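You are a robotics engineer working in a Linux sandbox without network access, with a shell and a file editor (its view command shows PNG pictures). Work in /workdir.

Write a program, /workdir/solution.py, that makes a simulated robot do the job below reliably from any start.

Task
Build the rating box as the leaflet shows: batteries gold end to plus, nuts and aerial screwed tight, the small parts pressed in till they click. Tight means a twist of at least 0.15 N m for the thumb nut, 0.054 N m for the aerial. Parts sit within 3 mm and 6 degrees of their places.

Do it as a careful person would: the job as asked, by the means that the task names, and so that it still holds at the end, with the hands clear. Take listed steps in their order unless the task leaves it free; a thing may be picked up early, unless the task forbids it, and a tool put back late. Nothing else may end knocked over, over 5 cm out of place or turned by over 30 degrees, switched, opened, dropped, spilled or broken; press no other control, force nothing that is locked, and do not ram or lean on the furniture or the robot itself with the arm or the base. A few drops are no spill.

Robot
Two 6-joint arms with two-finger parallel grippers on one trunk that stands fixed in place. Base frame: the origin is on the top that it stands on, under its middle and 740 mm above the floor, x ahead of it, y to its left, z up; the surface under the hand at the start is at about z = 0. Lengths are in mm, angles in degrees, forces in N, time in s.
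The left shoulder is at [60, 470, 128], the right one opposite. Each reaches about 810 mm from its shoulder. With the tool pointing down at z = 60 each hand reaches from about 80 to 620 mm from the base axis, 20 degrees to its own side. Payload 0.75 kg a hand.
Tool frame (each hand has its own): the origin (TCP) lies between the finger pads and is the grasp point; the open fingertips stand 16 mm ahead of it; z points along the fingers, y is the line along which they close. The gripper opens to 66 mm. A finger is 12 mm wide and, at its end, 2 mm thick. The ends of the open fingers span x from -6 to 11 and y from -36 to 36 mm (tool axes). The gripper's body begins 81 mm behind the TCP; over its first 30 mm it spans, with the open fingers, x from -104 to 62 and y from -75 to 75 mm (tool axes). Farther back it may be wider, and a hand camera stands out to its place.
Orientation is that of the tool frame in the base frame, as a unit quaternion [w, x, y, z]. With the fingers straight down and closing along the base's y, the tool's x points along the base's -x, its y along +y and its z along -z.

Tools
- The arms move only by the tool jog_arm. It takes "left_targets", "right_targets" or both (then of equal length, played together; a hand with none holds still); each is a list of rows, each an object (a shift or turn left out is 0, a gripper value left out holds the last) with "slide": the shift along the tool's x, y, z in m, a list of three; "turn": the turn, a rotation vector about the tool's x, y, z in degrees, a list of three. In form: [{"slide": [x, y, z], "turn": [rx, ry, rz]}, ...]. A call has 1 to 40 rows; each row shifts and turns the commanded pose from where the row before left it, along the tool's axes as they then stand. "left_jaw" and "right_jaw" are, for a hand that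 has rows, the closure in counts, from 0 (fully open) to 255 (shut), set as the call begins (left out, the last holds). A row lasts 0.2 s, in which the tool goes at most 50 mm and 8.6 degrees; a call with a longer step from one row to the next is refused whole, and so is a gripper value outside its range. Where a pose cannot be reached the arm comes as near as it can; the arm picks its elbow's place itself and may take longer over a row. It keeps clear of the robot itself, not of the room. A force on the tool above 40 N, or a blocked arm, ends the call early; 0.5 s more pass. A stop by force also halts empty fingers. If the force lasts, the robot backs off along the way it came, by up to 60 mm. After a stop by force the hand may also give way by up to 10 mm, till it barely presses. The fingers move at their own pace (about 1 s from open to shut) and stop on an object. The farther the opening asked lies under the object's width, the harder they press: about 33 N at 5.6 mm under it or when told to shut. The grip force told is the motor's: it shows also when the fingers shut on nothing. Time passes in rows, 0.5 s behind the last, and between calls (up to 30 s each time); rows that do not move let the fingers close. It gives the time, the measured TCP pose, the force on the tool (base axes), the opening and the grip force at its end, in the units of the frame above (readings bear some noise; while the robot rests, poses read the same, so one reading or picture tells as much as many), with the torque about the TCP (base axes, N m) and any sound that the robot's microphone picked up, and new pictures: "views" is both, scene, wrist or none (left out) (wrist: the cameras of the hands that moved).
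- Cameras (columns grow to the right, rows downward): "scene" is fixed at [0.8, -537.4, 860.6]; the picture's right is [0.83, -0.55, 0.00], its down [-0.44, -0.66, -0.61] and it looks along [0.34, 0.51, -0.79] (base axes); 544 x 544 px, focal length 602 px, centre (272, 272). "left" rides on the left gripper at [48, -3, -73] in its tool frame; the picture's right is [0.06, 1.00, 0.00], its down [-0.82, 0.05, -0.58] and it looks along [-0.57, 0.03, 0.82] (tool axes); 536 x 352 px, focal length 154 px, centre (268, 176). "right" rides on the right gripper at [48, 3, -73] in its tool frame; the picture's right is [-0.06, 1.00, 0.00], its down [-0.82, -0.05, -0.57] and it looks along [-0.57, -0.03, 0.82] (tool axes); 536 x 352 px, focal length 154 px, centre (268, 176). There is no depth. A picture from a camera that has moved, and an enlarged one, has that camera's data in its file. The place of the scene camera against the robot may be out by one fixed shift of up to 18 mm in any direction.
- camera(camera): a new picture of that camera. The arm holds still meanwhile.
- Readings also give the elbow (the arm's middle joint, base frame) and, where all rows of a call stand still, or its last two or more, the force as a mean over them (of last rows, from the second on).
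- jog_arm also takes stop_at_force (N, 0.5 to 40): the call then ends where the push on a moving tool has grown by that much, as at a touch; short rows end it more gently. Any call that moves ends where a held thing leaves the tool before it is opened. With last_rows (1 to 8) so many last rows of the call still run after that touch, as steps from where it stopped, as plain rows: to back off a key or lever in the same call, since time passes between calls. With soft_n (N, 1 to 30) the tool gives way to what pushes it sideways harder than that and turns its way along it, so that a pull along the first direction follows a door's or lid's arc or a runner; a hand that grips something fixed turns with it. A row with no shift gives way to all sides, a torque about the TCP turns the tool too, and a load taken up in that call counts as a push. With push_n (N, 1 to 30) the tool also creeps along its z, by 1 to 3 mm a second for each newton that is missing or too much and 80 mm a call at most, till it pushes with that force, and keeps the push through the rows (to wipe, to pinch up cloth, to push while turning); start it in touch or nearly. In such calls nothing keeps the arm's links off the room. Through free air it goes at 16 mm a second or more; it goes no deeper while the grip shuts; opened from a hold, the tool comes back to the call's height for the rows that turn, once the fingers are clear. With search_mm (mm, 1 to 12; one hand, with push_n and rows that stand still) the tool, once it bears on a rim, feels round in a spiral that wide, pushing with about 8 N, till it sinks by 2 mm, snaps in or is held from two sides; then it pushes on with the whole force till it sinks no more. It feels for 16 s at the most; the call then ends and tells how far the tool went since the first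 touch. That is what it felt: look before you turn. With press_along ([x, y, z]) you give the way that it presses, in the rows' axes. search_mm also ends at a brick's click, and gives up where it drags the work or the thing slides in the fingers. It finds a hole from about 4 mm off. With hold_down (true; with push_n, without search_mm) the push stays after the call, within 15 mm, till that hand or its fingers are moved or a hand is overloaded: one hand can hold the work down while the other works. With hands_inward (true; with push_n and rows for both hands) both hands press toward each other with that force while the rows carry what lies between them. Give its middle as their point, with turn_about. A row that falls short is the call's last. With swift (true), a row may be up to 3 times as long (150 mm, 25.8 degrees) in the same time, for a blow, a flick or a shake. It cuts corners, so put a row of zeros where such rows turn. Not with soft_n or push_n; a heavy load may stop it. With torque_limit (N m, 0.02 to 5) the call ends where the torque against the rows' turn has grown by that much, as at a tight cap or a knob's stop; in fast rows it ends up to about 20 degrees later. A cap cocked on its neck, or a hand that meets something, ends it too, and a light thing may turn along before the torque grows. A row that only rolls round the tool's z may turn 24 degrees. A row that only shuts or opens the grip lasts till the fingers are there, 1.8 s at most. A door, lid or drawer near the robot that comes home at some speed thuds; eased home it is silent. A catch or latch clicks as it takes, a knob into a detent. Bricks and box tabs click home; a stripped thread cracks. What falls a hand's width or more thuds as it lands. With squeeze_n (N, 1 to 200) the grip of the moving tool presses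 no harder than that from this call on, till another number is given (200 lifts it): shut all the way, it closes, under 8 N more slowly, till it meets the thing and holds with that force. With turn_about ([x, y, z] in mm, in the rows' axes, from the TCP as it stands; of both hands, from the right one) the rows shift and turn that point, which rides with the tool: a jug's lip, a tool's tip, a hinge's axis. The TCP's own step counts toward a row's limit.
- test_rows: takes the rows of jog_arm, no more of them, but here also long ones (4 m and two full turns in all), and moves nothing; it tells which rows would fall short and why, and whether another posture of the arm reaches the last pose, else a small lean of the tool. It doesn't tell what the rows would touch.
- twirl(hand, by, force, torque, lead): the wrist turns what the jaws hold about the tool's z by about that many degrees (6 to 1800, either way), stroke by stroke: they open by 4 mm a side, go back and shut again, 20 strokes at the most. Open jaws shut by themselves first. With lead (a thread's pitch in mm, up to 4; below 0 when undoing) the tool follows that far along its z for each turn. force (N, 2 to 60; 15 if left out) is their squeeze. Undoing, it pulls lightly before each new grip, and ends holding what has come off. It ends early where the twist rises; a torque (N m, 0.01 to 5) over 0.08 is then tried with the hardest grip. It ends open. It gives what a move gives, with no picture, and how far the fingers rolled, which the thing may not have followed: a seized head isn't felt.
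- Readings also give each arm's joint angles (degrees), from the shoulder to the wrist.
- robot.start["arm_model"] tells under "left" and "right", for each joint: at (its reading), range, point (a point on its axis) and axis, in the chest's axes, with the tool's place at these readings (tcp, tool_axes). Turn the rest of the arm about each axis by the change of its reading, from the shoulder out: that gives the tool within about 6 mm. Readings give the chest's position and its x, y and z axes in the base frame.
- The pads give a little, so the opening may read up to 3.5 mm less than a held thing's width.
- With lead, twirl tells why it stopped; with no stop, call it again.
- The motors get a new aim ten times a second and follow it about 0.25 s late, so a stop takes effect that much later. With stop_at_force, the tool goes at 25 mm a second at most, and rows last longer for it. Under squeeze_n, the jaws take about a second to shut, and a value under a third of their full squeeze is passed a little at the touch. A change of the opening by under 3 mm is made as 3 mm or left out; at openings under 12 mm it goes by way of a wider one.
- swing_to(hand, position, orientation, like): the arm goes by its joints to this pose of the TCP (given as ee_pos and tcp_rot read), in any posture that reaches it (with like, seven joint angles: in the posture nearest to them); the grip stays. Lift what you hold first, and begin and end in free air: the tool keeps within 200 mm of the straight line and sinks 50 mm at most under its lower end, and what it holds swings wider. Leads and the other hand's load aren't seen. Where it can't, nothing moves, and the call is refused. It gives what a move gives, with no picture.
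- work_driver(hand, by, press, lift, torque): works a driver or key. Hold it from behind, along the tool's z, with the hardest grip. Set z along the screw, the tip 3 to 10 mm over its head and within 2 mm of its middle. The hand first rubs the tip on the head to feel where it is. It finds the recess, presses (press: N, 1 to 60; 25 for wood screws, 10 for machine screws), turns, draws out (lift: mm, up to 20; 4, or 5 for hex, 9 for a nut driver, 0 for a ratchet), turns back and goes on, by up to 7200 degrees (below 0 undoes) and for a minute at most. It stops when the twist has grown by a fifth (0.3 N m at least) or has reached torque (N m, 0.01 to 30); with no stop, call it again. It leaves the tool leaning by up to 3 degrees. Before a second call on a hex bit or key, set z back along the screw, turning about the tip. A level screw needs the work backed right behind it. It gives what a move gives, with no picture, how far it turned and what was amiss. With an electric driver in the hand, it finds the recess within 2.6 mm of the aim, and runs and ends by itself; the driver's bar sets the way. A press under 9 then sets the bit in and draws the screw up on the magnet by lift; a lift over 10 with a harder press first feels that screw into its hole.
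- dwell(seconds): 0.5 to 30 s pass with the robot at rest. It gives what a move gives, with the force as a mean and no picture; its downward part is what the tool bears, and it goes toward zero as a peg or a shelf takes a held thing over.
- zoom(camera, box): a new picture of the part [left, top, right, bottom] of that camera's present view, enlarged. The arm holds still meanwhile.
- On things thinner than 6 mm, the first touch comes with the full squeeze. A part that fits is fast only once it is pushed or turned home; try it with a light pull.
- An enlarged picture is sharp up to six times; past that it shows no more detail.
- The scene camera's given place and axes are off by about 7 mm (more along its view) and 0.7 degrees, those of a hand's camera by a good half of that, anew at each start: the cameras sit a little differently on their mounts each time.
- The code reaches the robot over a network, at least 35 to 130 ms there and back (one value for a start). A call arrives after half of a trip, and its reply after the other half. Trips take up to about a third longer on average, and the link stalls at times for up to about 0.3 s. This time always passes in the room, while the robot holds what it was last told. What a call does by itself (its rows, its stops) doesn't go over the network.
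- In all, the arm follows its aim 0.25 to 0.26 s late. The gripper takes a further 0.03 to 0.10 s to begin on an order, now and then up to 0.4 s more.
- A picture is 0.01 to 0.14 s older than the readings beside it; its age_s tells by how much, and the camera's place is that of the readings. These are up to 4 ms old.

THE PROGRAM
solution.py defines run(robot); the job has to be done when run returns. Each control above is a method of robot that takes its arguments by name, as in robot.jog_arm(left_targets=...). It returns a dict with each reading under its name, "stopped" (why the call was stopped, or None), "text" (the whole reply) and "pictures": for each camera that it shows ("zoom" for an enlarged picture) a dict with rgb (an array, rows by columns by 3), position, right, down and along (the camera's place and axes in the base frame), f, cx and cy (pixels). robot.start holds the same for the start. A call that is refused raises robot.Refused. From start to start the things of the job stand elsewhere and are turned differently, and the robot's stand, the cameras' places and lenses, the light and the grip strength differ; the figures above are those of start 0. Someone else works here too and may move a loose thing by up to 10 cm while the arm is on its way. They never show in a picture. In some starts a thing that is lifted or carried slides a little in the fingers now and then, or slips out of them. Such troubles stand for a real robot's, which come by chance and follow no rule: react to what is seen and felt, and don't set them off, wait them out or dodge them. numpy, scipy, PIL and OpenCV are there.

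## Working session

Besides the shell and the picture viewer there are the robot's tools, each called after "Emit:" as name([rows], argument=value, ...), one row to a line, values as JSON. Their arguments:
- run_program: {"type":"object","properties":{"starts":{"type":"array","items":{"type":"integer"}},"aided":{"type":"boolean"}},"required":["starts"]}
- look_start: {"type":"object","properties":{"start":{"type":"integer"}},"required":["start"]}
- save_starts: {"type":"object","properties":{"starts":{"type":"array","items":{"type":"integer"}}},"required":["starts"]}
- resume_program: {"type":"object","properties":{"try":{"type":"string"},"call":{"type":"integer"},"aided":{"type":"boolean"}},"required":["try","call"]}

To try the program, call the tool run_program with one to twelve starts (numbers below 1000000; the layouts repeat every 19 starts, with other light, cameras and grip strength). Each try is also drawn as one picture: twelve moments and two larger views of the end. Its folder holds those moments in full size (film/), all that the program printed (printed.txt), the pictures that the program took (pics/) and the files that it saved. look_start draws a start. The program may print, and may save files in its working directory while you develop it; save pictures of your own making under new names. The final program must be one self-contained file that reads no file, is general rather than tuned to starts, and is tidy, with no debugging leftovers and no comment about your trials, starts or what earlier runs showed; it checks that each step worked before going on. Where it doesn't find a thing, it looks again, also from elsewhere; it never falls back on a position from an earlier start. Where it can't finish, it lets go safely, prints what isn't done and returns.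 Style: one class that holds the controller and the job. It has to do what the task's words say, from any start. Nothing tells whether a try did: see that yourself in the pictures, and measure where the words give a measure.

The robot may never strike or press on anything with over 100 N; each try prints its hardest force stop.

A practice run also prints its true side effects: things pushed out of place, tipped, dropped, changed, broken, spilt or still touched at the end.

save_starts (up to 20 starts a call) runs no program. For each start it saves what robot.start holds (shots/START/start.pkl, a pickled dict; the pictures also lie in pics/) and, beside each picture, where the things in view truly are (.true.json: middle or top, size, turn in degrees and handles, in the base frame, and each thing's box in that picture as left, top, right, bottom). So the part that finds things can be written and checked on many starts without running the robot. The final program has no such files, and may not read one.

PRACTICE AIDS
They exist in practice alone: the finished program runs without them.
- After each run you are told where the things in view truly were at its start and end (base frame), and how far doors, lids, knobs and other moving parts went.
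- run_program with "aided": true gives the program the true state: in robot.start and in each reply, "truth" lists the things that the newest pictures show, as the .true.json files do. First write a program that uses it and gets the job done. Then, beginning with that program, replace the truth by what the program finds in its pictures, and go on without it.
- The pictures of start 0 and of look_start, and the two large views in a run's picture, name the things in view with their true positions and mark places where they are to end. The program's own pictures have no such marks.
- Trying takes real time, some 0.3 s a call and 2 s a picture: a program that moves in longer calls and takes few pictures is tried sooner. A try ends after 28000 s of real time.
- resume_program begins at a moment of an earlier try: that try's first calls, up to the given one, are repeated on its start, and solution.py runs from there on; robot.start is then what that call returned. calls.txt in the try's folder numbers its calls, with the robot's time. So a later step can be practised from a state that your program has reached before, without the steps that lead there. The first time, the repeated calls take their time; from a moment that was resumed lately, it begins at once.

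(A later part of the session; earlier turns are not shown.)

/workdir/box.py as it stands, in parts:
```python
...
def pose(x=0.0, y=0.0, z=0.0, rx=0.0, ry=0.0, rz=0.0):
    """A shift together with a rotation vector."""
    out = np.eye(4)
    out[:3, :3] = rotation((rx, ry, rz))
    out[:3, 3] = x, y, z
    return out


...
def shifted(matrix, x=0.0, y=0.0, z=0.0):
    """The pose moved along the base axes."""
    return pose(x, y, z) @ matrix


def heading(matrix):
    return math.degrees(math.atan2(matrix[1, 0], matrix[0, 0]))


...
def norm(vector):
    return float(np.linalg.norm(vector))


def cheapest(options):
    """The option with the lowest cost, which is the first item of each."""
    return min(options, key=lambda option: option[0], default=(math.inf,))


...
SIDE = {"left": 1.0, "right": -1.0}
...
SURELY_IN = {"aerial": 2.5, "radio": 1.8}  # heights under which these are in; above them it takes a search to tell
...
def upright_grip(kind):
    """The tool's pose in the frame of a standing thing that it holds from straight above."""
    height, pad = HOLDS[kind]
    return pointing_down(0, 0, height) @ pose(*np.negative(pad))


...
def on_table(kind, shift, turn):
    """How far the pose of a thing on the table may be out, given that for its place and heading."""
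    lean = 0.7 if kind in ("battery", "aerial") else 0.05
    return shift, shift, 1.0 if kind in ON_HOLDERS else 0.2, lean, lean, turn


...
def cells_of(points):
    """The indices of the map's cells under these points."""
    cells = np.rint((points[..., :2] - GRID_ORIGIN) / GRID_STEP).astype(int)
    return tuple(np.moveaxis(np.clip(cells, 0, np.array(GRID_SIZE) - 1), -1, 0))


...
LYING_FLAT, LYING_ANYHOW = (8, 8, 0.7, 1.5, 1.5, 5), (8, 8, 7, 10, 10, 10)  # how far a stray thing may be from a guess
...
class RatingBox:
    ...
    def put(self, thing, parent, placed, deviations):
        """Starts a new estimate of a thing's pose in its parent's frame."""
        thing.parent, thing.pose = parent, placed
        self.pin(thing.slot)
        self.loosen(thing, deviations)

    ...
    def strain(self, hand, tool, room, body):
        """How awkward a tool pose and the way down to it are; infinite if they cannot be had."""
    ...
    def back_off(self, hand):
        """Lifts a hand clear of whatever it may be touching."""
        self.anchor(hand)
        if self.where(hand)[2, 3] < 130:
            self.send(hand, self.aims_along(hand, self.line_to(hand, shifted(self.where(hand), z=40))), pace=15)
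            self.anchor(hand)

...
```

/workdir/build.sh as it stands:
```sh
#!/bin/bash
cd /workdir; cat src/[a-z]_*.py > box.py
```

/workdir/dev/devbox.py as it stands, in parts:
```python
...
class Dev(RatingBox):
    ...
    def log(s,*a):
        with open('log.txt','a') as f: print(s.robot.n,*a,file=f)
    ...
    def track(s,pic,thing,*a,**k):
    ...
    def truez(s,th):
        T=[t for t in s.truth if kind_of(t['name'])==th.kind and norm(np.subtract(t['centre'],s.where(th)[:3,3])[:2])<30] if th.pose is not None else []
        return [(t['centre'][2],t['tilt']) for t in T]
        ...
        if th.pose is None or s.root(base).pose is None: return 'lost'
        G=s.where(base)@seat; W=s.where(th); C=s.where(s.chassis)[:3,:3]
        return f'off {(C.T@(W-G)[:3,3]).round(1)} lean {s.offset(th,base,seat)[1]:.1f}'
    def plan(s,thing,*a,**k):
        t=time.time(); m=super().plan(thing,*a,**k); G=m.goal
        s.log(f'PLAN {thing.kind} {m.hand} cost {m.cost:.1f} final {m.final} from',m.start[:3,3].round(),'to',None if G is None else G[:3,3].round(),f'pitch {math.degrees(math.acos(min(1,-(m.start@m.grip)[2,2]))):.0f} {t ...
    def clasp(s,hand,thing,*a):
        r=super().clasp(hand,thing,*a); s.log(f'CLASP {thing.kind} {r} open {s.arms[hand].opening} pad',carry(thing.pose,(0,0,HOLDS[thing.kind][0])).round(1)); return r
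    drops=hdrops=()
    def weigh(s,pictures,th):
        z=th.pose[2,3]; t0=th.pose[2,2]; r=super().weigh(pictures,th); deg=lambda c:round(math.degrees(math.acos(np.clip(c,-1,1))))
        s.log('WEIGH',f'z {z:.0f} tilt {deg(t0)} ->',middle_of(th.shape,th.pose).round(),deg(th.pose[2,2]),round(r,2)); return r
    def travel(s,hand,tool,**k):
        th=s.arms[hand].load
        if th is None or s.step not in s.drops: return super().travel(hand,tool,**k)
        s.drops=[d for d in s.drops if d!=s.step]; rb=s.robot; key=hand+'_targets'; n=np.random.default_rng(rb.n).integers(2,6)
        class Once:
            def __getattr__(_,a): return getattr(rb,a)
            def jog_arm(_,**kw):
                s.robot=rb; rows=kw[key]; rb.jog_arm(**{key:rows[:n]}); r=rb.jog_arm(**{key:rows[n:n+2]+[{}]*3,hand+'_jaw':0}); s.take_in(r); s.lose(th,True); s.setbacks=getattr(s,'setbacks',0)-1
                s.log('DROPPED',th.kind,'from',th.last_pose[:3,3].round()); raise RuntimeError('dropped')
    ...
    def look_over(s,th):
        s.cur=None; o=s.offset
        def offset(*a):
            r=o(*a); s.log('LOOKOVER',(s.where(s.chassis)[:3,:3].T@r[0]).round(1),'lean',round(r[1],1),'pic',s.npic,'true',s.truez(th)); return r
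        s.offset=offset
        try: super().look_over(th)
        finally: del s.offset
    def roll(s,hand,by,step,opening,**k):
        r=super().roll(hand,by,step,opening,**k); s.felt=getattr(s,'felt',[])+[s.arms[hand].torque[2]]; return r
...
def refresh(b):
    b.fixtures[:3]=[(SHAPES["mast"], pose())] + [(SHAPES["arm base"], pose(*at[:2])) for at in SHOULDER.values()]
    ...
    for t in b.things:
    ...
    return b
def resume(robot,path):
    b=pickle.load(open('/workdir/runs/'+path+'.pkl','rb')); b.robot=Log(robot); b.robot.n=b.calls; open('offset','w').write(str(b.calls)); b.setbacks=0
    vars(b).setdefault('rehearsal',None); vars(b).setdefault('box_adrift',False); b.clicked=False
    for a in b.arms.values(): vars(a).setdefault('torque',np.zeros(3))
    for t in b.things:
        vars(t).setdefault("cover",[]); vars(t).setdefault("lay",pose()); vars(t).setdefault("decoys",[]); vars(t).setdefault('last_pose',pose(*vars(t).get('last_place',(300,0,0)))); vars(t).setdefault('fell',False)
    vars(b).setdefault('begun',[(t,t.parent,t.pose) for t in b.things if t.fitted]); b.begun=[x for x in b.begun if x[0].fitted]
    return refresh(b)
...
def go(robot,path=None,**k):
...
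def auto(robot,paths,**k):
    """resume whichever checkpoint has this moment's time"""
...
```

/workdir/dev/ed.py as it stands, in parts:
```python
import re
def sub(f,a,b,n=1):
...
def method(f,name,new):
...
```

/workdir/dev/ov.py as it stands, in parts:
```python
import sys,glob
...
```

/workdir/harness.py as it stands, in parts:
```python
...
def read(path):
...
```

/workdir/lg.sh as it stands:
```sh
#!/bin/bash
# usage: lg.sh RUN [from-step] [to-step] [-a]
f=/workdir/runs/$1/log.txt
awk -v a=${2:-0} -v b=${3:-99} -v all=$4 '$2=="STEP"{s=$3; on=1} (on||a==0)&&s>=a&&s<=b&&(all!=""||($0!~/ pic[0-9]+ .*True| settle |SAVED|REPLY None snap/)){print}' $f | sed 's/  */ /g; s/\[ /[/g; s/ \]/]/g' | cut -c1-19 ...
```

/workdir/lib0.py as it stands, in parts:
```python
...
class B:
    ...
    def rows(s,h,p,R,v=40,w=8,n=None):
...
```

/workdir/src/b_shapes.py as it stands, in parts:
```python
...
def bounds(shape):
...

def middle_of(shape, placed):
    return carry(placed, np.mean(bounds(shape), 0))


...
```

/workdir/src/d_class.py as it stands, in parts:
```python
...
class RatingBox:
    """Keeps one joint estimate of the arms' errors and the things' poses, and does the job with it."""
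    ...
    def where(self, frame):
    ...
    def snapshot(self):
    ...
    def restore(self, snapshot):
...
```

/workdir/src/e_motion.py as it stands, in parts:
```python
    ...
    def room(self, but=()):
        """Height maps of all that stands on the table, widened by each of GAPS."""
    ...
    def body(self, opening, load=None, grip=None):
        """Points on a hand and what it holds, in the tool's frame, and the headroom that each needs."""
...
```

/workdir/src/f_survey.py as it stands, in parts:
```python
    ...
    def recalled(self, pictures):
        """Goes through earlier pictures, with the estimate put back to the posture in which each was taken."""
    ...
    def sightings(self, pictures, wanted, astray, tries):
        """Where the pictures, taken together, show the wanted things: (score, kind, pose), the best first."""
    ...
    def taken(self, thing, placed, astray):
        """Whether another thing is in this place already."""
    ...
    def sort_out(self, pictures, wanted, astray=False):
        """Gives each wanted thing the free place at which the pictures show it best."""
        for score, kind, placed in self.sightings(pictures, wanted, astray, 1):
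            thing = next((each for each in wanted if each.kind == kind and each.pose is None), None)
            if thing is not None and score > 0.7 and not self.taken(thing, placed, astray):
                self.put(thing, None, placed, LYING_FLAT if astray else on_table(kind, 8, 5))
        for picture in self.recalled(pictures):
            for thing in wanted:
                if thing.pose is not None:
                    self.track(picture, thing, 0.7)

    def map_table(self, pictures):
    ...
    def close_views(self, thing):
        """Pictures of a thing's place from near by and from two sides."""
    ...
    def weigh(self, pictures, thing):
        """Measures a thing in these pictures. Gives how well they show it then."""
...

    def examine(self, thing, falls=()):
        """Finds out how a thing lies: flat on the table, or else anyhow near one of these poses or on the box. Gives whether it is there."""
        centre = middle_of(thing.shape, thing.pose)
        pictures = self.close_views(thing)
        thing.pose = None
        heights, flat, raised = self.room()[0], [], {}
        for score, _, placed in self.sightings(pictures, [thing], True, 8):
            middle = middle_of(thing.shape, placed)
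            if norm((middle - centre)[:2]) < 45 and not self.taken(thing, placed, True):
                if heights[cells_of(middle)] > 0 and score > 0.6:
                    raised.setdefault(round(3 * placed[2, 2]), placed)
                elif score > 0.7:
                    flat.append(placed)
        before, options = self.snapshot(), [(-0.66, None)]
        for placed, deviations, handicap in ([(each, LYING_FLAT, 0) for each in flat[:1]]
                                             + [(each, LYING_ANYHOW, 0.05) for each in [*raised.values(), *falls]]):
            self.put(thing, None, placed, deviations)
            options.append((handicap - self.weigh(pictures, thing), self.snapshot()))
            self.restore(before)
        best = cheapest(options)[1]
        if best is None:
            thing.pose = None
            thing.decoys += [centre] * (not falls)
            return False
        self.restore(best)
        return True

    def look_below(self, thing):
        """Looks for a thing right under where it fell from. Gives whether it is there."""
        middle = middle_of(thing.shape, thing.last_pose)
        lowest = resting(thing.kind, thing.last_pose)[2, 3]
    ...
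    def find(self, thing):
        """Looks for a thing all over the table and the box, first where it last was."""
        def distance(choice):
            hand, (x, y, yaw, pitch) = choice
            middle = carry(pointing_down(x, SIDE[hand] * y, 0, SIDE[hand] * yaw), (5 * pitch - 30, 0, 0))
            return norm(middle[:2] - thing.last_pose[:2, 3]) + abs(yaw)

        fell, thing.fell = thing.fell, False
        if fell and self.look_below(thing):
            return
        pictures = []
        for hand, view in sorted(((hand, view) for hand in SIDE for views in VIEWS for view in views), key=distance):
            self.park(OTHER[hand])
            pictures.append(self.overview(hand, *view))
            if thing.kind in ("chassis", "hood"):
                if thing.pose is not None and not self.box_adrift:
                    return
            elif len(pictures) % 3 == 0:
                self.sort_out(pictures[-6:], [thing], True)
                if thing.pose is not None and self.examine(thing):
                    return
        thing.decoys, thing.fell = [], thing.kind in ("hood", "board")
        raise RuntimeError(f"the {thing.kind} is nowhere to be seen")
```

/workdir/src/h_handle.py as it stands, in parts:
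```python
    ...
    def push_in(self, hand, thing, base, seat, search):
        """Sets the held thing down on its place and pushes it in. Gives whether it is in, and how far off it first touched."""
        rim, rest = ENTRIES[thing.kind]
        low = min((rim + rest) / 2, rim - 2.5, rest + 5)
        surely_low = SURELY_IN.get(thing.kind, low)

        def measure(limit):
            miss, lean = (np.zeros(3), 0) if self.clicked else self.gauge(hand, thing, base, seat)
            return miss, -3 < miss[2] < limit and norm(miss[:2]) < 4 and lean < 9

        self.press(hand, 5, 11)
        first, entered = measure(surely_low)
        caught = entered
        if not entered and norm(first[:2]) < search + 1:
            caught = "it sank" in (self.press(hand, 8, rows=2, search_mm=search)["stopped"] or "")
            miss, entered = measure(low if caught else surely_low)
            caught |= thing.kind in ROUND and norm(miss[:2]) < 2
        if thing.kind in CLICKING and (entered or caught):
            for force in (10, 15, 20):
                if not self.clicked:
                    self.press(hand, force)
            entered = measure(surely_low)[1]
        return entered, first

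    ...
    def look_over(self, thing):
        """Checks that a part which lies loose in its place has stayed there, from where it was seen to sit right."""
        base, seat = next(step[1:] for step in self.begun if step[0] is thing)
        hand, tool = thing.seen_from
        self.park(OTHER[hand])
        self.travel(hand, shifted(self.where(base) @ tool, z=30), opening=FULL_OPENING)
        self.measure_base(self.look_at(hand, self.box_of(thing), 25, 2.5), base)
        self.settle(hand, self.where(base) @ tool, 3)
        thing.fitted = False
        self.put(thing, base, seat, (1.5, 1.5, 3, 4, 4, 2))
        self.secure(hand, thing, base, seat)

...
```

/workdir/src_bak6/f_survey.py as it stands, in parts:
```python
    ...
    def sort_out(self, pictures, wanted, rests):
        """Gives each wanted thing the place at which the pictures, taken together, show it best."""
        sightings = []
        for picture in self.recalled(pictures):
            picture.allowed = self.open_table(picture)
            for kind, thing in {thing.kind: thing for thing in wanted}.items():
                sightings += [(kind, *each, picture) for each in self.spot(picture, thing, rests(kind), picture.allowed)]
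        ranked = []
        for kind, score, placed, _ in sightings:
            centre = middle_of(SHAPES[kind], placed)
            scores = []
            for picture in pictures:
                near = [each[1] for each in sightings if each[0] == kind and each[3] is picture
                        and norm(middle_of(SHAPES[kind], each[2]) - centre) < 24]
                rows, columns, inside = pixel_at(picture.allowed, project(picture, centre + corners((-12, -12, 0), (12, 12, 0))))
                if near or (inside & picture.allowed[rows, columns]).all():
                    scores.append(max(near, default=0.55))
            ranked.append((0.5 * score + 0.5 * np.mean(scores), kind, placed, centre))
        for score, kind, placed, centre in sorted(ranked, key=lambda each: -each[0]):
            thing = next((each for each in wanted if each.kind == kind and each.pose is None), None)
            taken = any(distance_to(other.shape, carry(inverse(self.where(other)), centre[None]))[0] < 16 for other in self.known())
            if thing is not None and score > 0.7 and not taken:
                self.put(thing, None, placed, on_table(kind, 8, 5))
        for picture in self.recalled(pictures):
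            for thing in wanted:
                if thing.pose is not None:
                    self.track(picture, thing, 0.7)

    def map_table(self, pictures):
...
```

```bash
cd /workdir && python - <<'E'
import sys; sys.path[:0]=['dev']
from ed import *
sub('b_shapes.py','''def middle_of(shape''','''def bulk_of(shape):
    """Points all through the box round a shape."""
    return np.mgrid[tuple(slice(one, two, (2 + int((two - one) / 12)) * 1j) for one, two in zip(*bounds(shape)))].reshape(3, -1).T


def middle_of(shape''')
sub('f_survey.py','''            if norm((middle - centre)[:2]) < 45 and not self.taken(thing, placed, True):
''','''            if thing is self.hood and score > 0.5 and len(raised) < 6:
                raised[score] = placed
            elif norm((middle - centre)[:2]) < 45 and not self.taken(thing, placed, True):
''')
E
./build.sh; cat > dev/replay.py <<'E'
"""offline: replays a run's replies from a checkpoint on"""
import sys; sys.path[:0]=['/workdir/dev','/workdir']
from devbox import *
from harness import read
import glob
class Fake:
    Refused=KeyError
    def __init__(s,run,n):
        s.C=read(f'/workdir/runs/{run}/calls.pkl')
        try: s.off=int(open(f'/workdir/runs/{run}/offset').read())
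        except Exception: s.off=0
        s.n=n; s.t=0
        P=sorted((int(os.path.basename(f).split('_')[0]),f) for f in glob.glob(f'/workdir/runs/{run}/pics/*.png') if 'scene' not in f and '/000_' not in f)
        idx=[i for i,(a,k,r) in enumerate(s.C) if a in('zoom','camera') and k['camera']!='scene']
        s.P=dict(zip(idx[::-1],[f for _,f in P][::-1]))
    def __getattr__(s,name):
        def call(**k):
            s.n+=1; a,kk,r=s.C[s.n-s.off]; assert a==name,(s.n,a,name); r=dict(r)
            if s.n-s.off in s.P: r['pictures']={c:dict(d,rgb=np.array(Image.open(s.P[s.n-s.off]).convert('RGB'))) for c,d in r['pictures'].items()}
            return r
        return call
def load(run,name):
    b=pickle.load(open(f'/workdir/runs/{run}/{name}.pkl','rb')); b.robot=Fake(run,b.calls); os.makedirs('/tmp/rp',exist_ok=True); os.chdir('/tmp/rp')
    b.log=lambda *a:print(*a); b.save=lambda *a:None
    return refresh(b)
E
cat > /tmp/t.py <<'E'
import sys; sys.path[:0]=['/workdir/dev']
from replay import *
b=load('060_start56','setback420')
for h in list(SIDE)[::-1]: b.back_off(h)
t=time.time(); print(b.look_below(b.hood), b.hood.pose, time.time()-t)
E
python /tmp/t.py | cut -c1-200
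```

```text
EXAMINE [105, 106] [(0.59, 0, [372, -67, 28]), (0.59, 0, [358, -72, 37]), (0.58, 0, [330, -42, 50]), (0.57, 0, [332, -47, 37])]
 pic105 hood True score 0.81 share 0.61 moved [-37.2   7.5   6.5   2.7  -7.7  15.4]
 pic106 hood True score 0.67 share 0.76 moved [-1.7 -2.3  8.   2.3  1.7 -2.2]
WEIGH z 0 tilt 0 -> [337. -55.  44.] 8 0.72
 pic105 hood True score 0.88 share 0.99 moved [-44.7  10.1  21.6  10.3  -3.6  21.8]
 pic106 hood True score 0.80 share 0.98 moved [-4.9  5.5  0.5  1.   0.9 -0.2]
WEIGH z 9 tilt 0 -> [323. -50.  59.] 11 0.91
 pic105 hood True score 0.89 share 0.99 moved [-8.7 -3.6  9.5 10.8 -2.7  8.9]
 pic106 hood True score 0.78 share 0.98 moved [-0.8  0.6 -0.6  0.1  0.3 -0.3]
WEIGH z 22 tilt 0 -> [321. -48.  59.] 11 0.92
 pic105 hood True score 0.89 share 0.99 moved [-12.1  -1.3  22.8  10.9  -2.4   5.8]
 pic106 hood True score 0.79 share 0.98 moved [-0.3  1.6  0.1  0.3  0.2 -0.2]
WEIGH z 9 tilt 0 -> [321. -48.  59.] 11 0.92
 pic105 hood False score 0.66 share 0.36 moved [-0. -0.  0. -0. -0. -0.]
 pic106 hood True score 0.66 share 0.79 moved [-11.9   3.4  21.   13.2  25.   -2.7]
WEIGH z 0 tilt 0 -> [383. -55.  37.] 28 0.56
 pic105 hood True score 0.70 share 0.45 moved [-7.3 -2.4 -2.2  5.1 11.1  3.6]
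 pic106 hood False score 0.68 share 0.40 moved [-0. -0.  0. -0.  0. -0.]
WEIGH z 9 tilt 0 -> [346. -51.  34.] 12 0.55
 pic105 hood False score 0.00 share 0.00 moved [-0. -0.  0.  0.  0. -0.]
 pic106 hood False score 0.58 share 0.28 moved [-0.  0.  0.  0.  0. -0.]
WEIGH z 22 tilt 4 -> [216. -75.  49.] 4 0.0
 pic105 hood False score 0.00 share 0.00 moved [-0. -0.  0.  0.  0. -0.]
 pic106 hood False score 0.48 share 0.25 moved [-0.  0.  0.  0.  0. -0.]
WEIGH z 10 tilt 4 -> [216. -75.  37.] 4 0.0
True [[  0.1   -0.99  -0.03 321.78]
 [  0.98   0.11  -0.19 -42.61]
 [  0.19  -0.01   0.98  31.83]
 [  0.     0.     0.     1.  ]] 11.515664100646973
```

```bash
cd /workdir && python - <<'E'
import sys; sys.path[:0]=['dev']
from ed import *
method('f_survey.py','examine','''
    def examine(self, thing, falls=()):
        """Finds out how a thing lies: flat on the table, or else anyhow near one of these poses or on the box. Gives whether it is there."""
        centre = middle_of(thing.shape, thing.pose)
        pictures = self.close_views(thing)
        thing.pose = None
        heights, flat, askew = self.room()[0], [], {}
        for rank, (score, _, placed) in enumerate(self.sightings(pictures, [thing], True, 8)):
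            middle = middle_of(thing.shape, placed)
            near = norm((middle - centre)[:2]) < 45 and not self.taken(thing, placed, True)
            if near and heights[cells_of(middle)] == 0 and score > 0.7:
                flat.append(placed)
            elif thing is self.hood:  # it may bridge other things, where no level guess fits it well
                askew.setdefault(min(rank, 5), placed)
            elif near and heights[cells_of(middle)] > 0 and score > 0.6:
                askew.setdefault(round(3 * placed[2, 2]), placed)
        before, options = self.snapshot(), [(-0.76 if thing is self.hood else -0.66, None)]
        for placed, deviations, handicap in ([(each, LYING_FLAT, 0) for each in flat[:1]]
                                             + [(each, LYING_ANYHOW, 0.05) for each in [*askew.values(), *falls]]):
            self.put(thing, None, placed, deviations)
            options.append((handicap - self.weigh(pictures, thing), self.snapshot()))
            self.restore(before)
        best = cheapest(options)[1]
        if best is None:
            thing.pose = None
            thing.decoys += [centre] * (not falls)
            return False
        self.restore(best)
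        return True
''')
sub('f_survey.py','''            if thing.kind in ("chassis", "hood"):
                if thing.pose is not None and not self.box_adrift:
                    return
            elif len(pictures) % 3 == 0:
''','''            if thing.pose is not None and not self.box_adrift:
                return
            if thing is not self.chassis and len(pictures) % 3 == 0:
''')
sub('f_survey.py','''            if thing is not None and score > 0.7 and not self.taken(thing, placed, astray):
''','''            if thing is not None and score > (0.55 if kind == "hood" else 0.7) and not self.taken(thing, placed, astray):
''')
E
./build.sh; cat > /tmp/t.py <<'E'
import sys; sys.path[:0]=['/workdir/dev']
from replay import *
b=load('060_start56','setback420')
for h in list(SIDE)[::-1]: b.back_off(h)
b.close_views(SimpleNamespace(shape=b.hood.shape,pose=shifted(b.hood.last_pose,z=-60)))
b.hood.fell=False
def ex(th): print('EX',middle_of(th.shape,th.pose).round(),heading(th.pose)); th.pose=None; return False
b.examine=ex
try: RatingBox.find(b,b.hood)
except Exception as e: print(repr(e))
E
python /tmp/t.py | grep -v "pic.*chassis" | cut -c1-200
```

```text
SIGHTED [107, 108, 109] [(0.88, 0, [324, -43, 37]), (0.68, 0, [319, -53, 37]), (0.59, 0, [332, 87, 37]), (0.49, 0, [357, -85, 37])]
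EX [324. -43.  37.] 83.29784222187419
SIGHTED [107, 108, 109, 110, 111, 112] [(0.83, 0, [324, -43, 37]), (0.69, 0, [322, -51, 37]), (0.68, 0, [323, -102, 28]), (0.63, 0, [342, 45, 50])]
 pic109 hood True score 0.88 share 0.94 moved [ 0.8  4.5 18.1 11.5 -2.3  0.9]
 pic110 hood True score 0.85 share 0.97 moved [ 5.4 22.  15.   2.9 -0.1 -0.1]
EX [317. -59.  38.] 84.38185311449622
SIGHTED [110, 111, 112, 113, 114, 115] [(0.69, 0, [328, -43, 37]), (0.67, 0, [343, 45, 50]), (0.63, 0, [330, -66, 28]), (0.58, 0, [350, 57, 37])]
 pic110 hood True score 0.83 share 0.97 moved [-7.4  5.7 14.1 10.9 -0.4  3.8]
 pic115 hood True score 0.79 share 0.96 moved [-2.1 15.5 16.2  2.9 -0.9 -0.2]
EX [323. -63.  38.] 84.19495506919742
SIGHTED [113, 114, 115, 116, 117, 118] [(0.67, 0, [316, -43, 37]), (0.59, 0, [332, 21, 50]), (0.57, 0, [309, -17, 28]), (0.55, 0, [349, -48, 37])]
 pic115 hood True score 0.80 share 0.95 moved [ 2.3  2.9 13.1 11.  -0.7 -3.2]
 pic117 hood False score 0.70 share 0.36 moved [-0.  0.  0.  0. -0. -0.]
EX [320. -60.  37.] 84.22876168985282
SIGHTED [116, 117, 118, 119, 120, 121] [(0.55, 0, [352, -47, 37])]
SIGHTED [119, 120, 121, 122, 123, 124] []
SIGHTED [122, 123, 124, 125, 126, 127] [(0.62, 0, [697, 183, 28])]
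EX [697. 183.  28.] -0.3070098734202454
SIGHTED [125, 126, 127, 128, 129, 130] [(0.62, 0, [697, 183, 28])]
EX [697. 183.  28.] -0.3070098734202454
RuntimeError('the hood is nowhere to be seen')
```

```bash
cd /workdir && python - <<'E'
import sys; sys.path[:0]=['dev']
from ed import *
sub('f_survey.py','''                self.put(thing, None, placed, LYING_FLAT if astray else on_table(kind, 8, 5))
        for picture in self.recalled(pictures):
            for thing in wanted:
                if thing.pose is not None:
                    self.track(picture, thing, 0.7)
''','''                self.put(thing, None, placed, on_table(kind, 8, 5))
        for picture in self.recalled(pictures):
            for thing in wanted:
                if thing.pose is not None and not astray:
                    self.track(picture, thing, 0.7)
''')
s=open('/workdir/dev/devbox.py').read()
s=s.replace("s.robot=rb; rows=kw[key]; rb.jog_arm(**{key:rows[:n]});","s.robot=rb; rows=kw[key]; n=max(2,int(len(rows)*np.random.default_rng(rb.n).uniform(*s.span))-2); rb.jog_arm(**{key:rows[:n]});")
s=s.replace("    drops=hdrops=()\n","    drops=hdrops=(); span=(0.2,0.6)\n")
s=s.replace("""        s.cur=None; o=s.offset
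        def offset(*a):
            r=o(*a); s.log('LOOKOVER',(s.where(s.chassis)[:3,:3].T@r[0]).round(1),'lean',round(r[1],1),'pic',s.npic,'true',s.truez(th)); return r
        s.offset=offset
        try: super().look_over(th)
        finally: del s.offset
""","""        s.log('LOOKOVER'); s.cur=next(x for x in s.begun if x[0] is th); super().look_over(th)
""")
s=s.replace("""    vars(b).setdefault('begun'""","""    for t in b.things: vars(t).setdefault('seen_from',None)
    if b.board.fitted and b.board.seen_from is None:
        best=min((b.strain(h,shifted(b.where(b.board)@pose(rz=r)@upright_grip('board'),z=30),b.room(),b.body(66)),h,r) for h in SIDE for r in (0,180))
        b.board.seen_from=best[1],b.board.pose@pose(rz=best[2],z=30)@upright_grip('board')
    vars(b).setdefault('begun'""")
open('/workdir/dev/devbox.py','w').write(s)
E
./build.sh; cat > solution.py <<'E'
import sys; sys.path[:0]=['/workdir/dev']
from devbox import *
def run(robot): auto(robot, ['058_start64/done4'], patience=5, hdrops=[], stop=6, skip=False)
E
```

```text
(no output)
```

Emit:
resume_program(try="058_start64", call=300, aided=true)

```text
start 64: the program ran to its end; ended at 1077 s after 147 calls; force stops 0; side effects: none; picture: runs/062_start64/film.png
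truly, at the start (base frame, mm): rating box chassis middle [346.0, 82.0, 33.0], turned -96.0 degrees; circuit board middle [307.0, 442.0, 22.0], turned -93.0 degrees; rating box hood middle [479.0, 155.0, 28.0], turned 92.0 degrees; battery middle [369.0, 382.0, 15.0], turned -87.0 degrees; battery middle [419.0, 384.0, 15.0], turned -87.0 degrees; radio module middle [91.0, 264.0, 8.0], turned -21.0 degrees; buzzer middle [418.0, 486.0, 8.0], turned 154.0 degrees; thumb nut middle [164.0, 205.0, 9.0], turned -56.0 degrees; thumb nut middle [428.0, -171.0, 9.0], turned -111.0 degrees; red push button middle [295.0, -329.0, 12.0], turned 81.0 degrees; orange push button middle [488.0, -170.0, 12.0], turned 125.0 degrees; yellow push button middle [475.0, -80.0, 12.0], turned -115.0 degrees; green push button middle [332.0, -214.0, 12.0], turned -81.0 degrees; blue push button middle [239.0, 139.0, 12.0], turned -123.0 degrees; volume knob middle [242.0, -224.0, 9.0], turned -116.0 degrees; lamp lens middle [230.0, -8.0, 10.0], turned 21.0 degrees
truly, at the end (base frame, mm): rating box chassis middle [342.0, 86.0, 33.0], turned -95.0 degrees; circuit board middle [337.0, 27.0, 24.0], turned -95.0 degrees; rating box hood middle [342.0, 86.0, 38.0], turned -96.0 degrees; battery middle [353.0, 193.0, 22.0], turned -96.0 degrees; battery middle [347.0, 130.0, 21.0], turned -95.0 degrees; radio module middle [340.0, 50.0, 31.0], turned -95.0 degrees; buzzer middle [335.0, -1.0, 31.0], turned -161.0 degrees; thumb nut middle [164.0, 205.0, 9.0], turned -56.0 degrees; thumb nut middle [428.0, -171.0, 9.0], turned -111.0 degrees; red push button middle [295.0, -329.0, 12.0], turned 81.0 degrees; green push button middle [332.0, -214.0, 12.0], turned -81.0 degrees; blue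 push button middle [239.0, 139.0, 12.0], turned -123.0 degrees; volume knob middle [242.0, -224.0, 9.0], turned -116.0 degrees; lamp lens middle [230.0, -8.0, 10.0], turned 21.0 degrees; aerial middle [145.0, -102.0, 42.0], turned -169.0 degrees; module holder middle [255.0, 250.0, 6.0], turned -90.0 degrees
hood: the board does not sit right
hood: the hood would not go in
```

```bash
cd /workdir; ./lg.sh 062_start64 0 9 -a | grep -v settle | cut -c1-150 | head -50
```

```text
300 STEP 5 hood
300 PLAN hood left cost 1.2 final True from [481. 147. -0.] to [346. 77. 9.] pitch 0 0s
300 LOOKOVER
303 pic75 chassis True score 0.86 share 0.93 moved [0.5 -0.9 -0.8 -0.4 -0.4 3.]
305 pic76 chassis True score 0.90 share 0.87 moved [0.1 0. 0. 0.1 -0. 0.1]
305 pic76 board True score 0.81 share 0.97 moved [-1. -0.7 5.1 -3.3 -2.7 -2.2]
305 INSPECT off [1.1 -0.6 4.8] lean 3.3 pic 76 true [(28.0, 5)]
305 SETBACK RuntimeError: the board does not sit right ['secure']
305 SAVED setback305
306 PLAN board right cost 2.0 final True from [336. 16. 25.] to [337. 17. 20.] pitch 10 0s
309 pic77 board True score 0.85 share 0.94 moved [1.5 -0.7 -1.6 -0.3 0. 1.9]
312 pic78 board True score 0.87 share 0.96 moved [0.3 -0.2 -0.5 0.1 0. -0.]
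315 CLASP board True open 40.8 pad [3.6 -0. 10.9]
318 pic79 board True score 0.92 share 0.95 moved [-0. -0.2 0.4 0.3 0.1 0.1]
318 pic79 chassis True score 0.83 share 0.92 moved [1.1 0.5 0.1 0. -0.4 0.8]
320 pic80 board True score 0.90 share 0.97 moved [0. -0.1 0.2 -0.1 -0.1 0.]
320 pic80 chassis True score 0.96 share 1.00 moved [-0.3 0.8 -0.1 0.3 -0.1 0.6]
326 HOVER off [0.2 0.6 9.1] lean 0.1 pad [3.9 -0. 10.3] q [59. 40. 66. 5. 62. -23.] truetilt [1]
327 PUSH 5 off [0.4 1.1 6.3] lean 0.1 F [-0.2 -1. 4.2] open 40.8 
328 pic81 board True score 0.90 share 0.97 moved [0. -0. 0.1 0.4 -0.1 0.]
328 pic81 chassis True score 0.98 share 0.99 moved [0.1 0.1 -0.2 0.1 -0. 0.2]
328 GAUGE [0.5 0.9 6.7] lean 0 pic 81 true [(30.0, 0)]
329 REPLY stopped in row 2 (right hand): it sank and bears again, or is held from two sides; the commanded pose is now the measured one None 
329 PUSH 8 search off [0.8 1.2 0.3] lean 0.6 F [1. -1.1 3.1] open 40.8 since the first touch: [0.1, -0.1, -5.8]
330 pic82 board True score 0.90 share 0.97 moved [-0. -0. 0.1 0.9 -0.2 0.]
330 pic82 chassis True score 0.97 share 0.97 moved [0. -0.1 -0.2 0.1 -0. 0.1]
330 GAUGE [0.7 1. 0.8] lean 0 pic 82 true [(24.0, 0)]
333 LETGO z 20.5 rose [4.6 0.2 37.8]
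334 pic83 chassis True score 0.79 share 0.81 moved [0.1 0.8 0.2 0.1 -0.1 0.2]
334 pic83 board True score 0.87 share 0.92 moved [0.9 -0.8 -0.2 0.1 0.4 0.1]
334 INSPECT off [0.3 0.9 -0.5] lean 0.3 pic 83 true [(24.0, 0)]
334 PLAN hood left cost 1.2 final True from [481. 147. -0.] to [346. 77. 9.] pitch 0 0s
334 LOOKOVER
336 pic84 chassis True score 0.93 share 0.88 moved [-0.9 -0. -0.4 -0.2 0.2 0.2]
338 pic85 chassis True score 0.83 share 0.90 moved [0.2 0.5 -0.1 -0.1 0. 0.1]
338 pic85 board True score 0.86 share 0.89 moved [0.9 -1.4 0.1 0.5 0.6 -0.1]
338 INSPECT off [1.2 1.1 -0.] lean 0.7 pic 85 true [(24.0, 0)]
341 pic86 chassis True score 0.87 share 0.84 moved [-1.4 -1. -0.2 -0. 0.2 -0.2]
343 pic87 chassis True score 0.91 share 0.88 moved [-0.1 -0.6 -0. 0.1 -0. 0.]
345 pic88 chassis True score 0.92 share 0.87 moved [-0.1 0.2 -0.1 0.1 0.1 0.]
348 pic89 hood True score 0.88 share 0.96 moved [-0.8 0.4 0.6 -0.1 0. -0.6]
350 pic90 hood True score 0.87 share 0.93 moved [0.2 -0.1 0.2 0. -0. 0.]
357 CLASP hood True open 55.4 pad [1. -0. 1.1]
360 pic91 hood True score 0.92 share 0.67 moved [-0.3 0.7 -0.2 0.3 0.6 0.2]
360 pic91 hood True score 0.92 share 0.68 moved [-0.3 0.7 -0.2 0.3 0.6 0.2]
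362 pic92 hood True score 0.92 share 0.70 moved [-0. -0. -0. 0.1 0. -0.]
362 pic92 hood True score 0.92 share 0.71 moved [-0. -0. 0. 0. 0. -0.]
367 HOVER off [0.3 -0.7 18.8] lean 0.1 pad [1.5 -0.1 1.3] q [55. 31. 78. -5. 72. -41.] truetilt [0]
368 PUSH 5 off [-0. -0. 9.2] lean 0.2 F [0.4 0.9 5.2] open 55.4 
369 pic93 hood True score 0.92 share 0.74 moved [0.1 0.9 0. 2.3 -0.2 -0.]
```

```bash
cd /workdir && ./lg.sh 062_start64 0 9 | cut -c1-170 | sed -n '/^357/,$p'; python dev/ov.py 062_start64 2 87 88 92 93
```

```text
357 CLASP hood True open 55.4 pad [1. -0. 1.1]
367 HOVER off [0.3 -0.7 18.8] lean 0.1 pad [1.5 -0.1 1.3] q [55. 31. 78. -5. 72. -41.] truetilt [0]
368 PUSH 5 off [-0. -0. 9.2] lean 0.2 F [0.4 0.9 5.2] open 55.4 
369 GAUGE [-1. -0. 9.2] lean 2 pic 93 true [(46.0, 2)]
370 PUSH 8 search off [2.4 -1. 7.] lean 2.6 F [3.3 -5.9 6.9] open 55.6 since the first touch: [-1.6, -2.1, -2.0]
371 SLID hood [1.9 0.2 -1.3] [1. 3. 2.] pic 94 tilt 2 true [2]
371 GAUGE [-1. -1.7 8.2] lean 2 pic 94 true [(46.0, 2)]
376 SLID hood [2. 0.1 -1.1] [1. 2. 2.] pic 95 tilt 1 true [2]
382 HOVER off [1.1 -0.5 19.1] lean 0.2 pad [3.5 0. 0.2] q [55. 30. 80. -4. 69. -40.] truetilt [2]
383 PUSH 5 off [1.6 0.2 15.] lean 0.3 F [0. -1.4 3.2] open 55.6 
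384 GAUGE [1.4 0.2 15.3] lean 0 pic 96 true [(53.0, 1)]
385 REPLY stopped in row 2 (left hand): it sank and bears again, or is held from two sides; the commanded pose is now the measured one None 
385 PUSH 8 search off [-5.3 -1.1 9.4] lean 1.2 F [0.8 -0.1 2.6] open 55.4 since the first touch: [-0.6, 7.0, -5.5]
386 GAUGE [-6.1 -1.1 10.1] lean 2 pic 97 true [(47.0, 2)]
393 HOVER off [0.1 -0.7 19.3] lean 0.1 pad [3.1 0.1 -0.4] q [54. 29. 82. -3. 67. -42.] truetilt [2]
394 PUSH 5 off [0.7 -0.5 15.6] lean 0.2 F [0.5 -0.7 2.3] open 55.4 
395 GAUGE [0.7 -0.5 15.7] lean 0 pic 99 true [(53.0, 1)]
396 REPLY stopped in row 2 (left hand): it sank and bears again, or is held from two sides; the commanded pose is now the measured one None 
396 PUSH 8 search off [-4.5 -3.7 -0.] lean 0.8 F [0.2 0.8 0.9] open 55.4 since the first touch: [-2.3, 5.4, -15.3]
397 GAUGE [-4.6 -3.6 0.2] lean 1 pic 100 true [(38.0, 0)]
400 SETDOWN hood [110. 150. 0.]
404 PUSH 4 F [0.7 -0.9 5.8] open 55.4 
407 LETGO z -1.2 rose [-0.9 0.2 34.8]
408 SETBACK RuntimeError: the hood would not go in []
412 FOUND hood ([112.0, 149.0, 27.0], 0) pics 102-102 true ['([110.0, 152.0, 28.0], 0)']
412 PLAN hood left cost 1.0 final True from [112. 149. -0.] to [346. 76. 9.] pitch 0 0s
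412 LOOKOVER
417 INSPECT off [-1.3 0.8 1.3] lean 1.0 pic 104 true [(24.0, 0)]
432 CLASP hood True open 55.4 pad [1.1 -0. 1.8]
439 HOVER off [-0.1 -0.2 17.7] lean 0.0 pad [2. -0.1 2.2] q [55. 30. 79. -6. 72. -39.] truetilt [0]
440 PUSH 5 off [-0.4 0.2 1.3] lean 0.1 F [-0.1 -0.5 4.9] open 55.4 
441 GAUGE [-0.5 0.1 1.3] lean 0 pic 112 true [(38.0, 0)]
444 LETGO z 10.1 rose [-1.3 0.7 34.2]
445 INSPECT off [-0. -0. 0.2] lean 0.1 pic 113 true [(38.0, 0)]
446 TRUE chassis [342.0, 86.0] -95.0 | hood [0. 0. 38.] yaw -1 tilt 0
446 END 6 fitted, setbacks 2 pics 113 wall 294 robot 270 cpu 25
447 FINAL chassis [342.0, 86.0] -95.0 | green [300. 16. 12.] yaw 14 tilt 0 | red [418. -11. 12.] yaw 176 tilt 0 | buzzer [87. 1. 31.] yaw -66 tilt 0 | radio [36. 1. 31.] 
```

View /workdir/v/a.png

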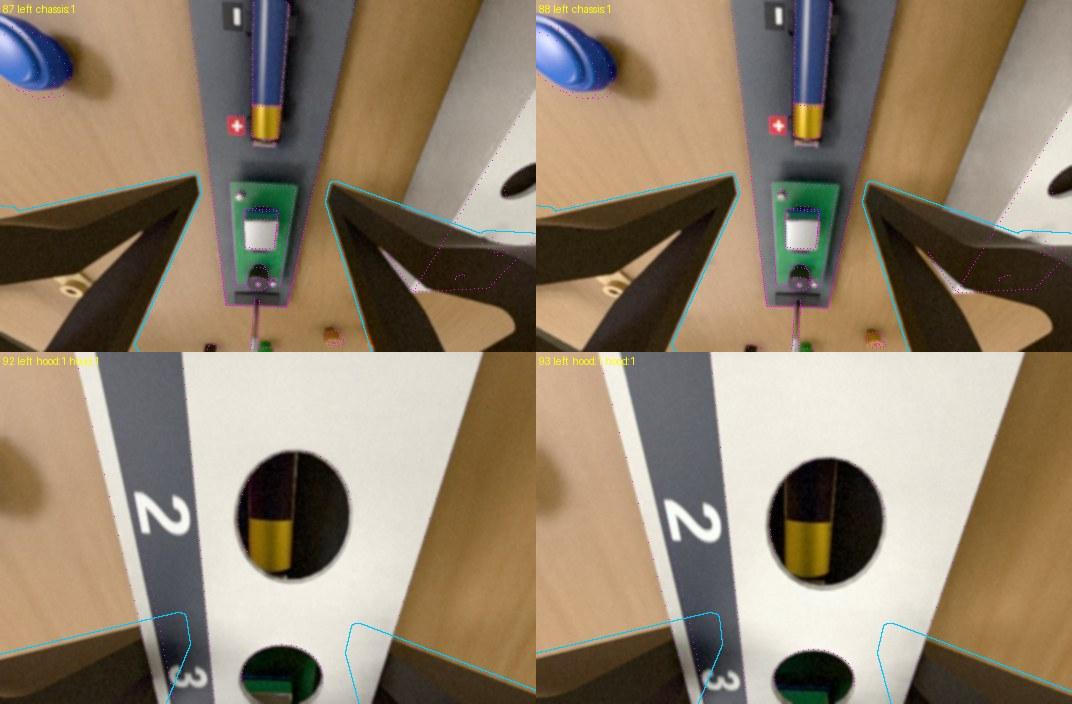

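```bash
cd /workdir && python - <<'E'
import sys; sys.path[:0]=['dev']
from ed import *
sub('h_handle.py','''        surely_low = SURELY_IN.get(thing.kind, low)
''','''        surely_low = SURELY_IN.get(thing.kind, low)
        farthest = 10 if thing is self.hood else 4  # under the hood the chassis may shift unseen
''')
sub('h_handle.py','norm(miss[:2]) < 4 and lean < 9','norm(miss[:2]) < farthest and lean < 9')
sub('h_handle.py','(1.5, 1.5, 3, 4, 4, 2)','(1, 1, 3, 4, 4, 2)')
E
./build.sh; cat > solution.py <<'E'
import sys; sys.path[:0]=['/workdir/dev']
from devbox import *
def run(robot):
    odd=int(robot.start['left_ee_pos'][0]*10+robot.start['right_ee_pos'][1]*10)%3
    go(robot, patience=6, stop=6, **(dict(drops=[5], span=(0.65,1.0)) if odd else dict(hdrops=[5])))
E
```

```text
(no output)
```

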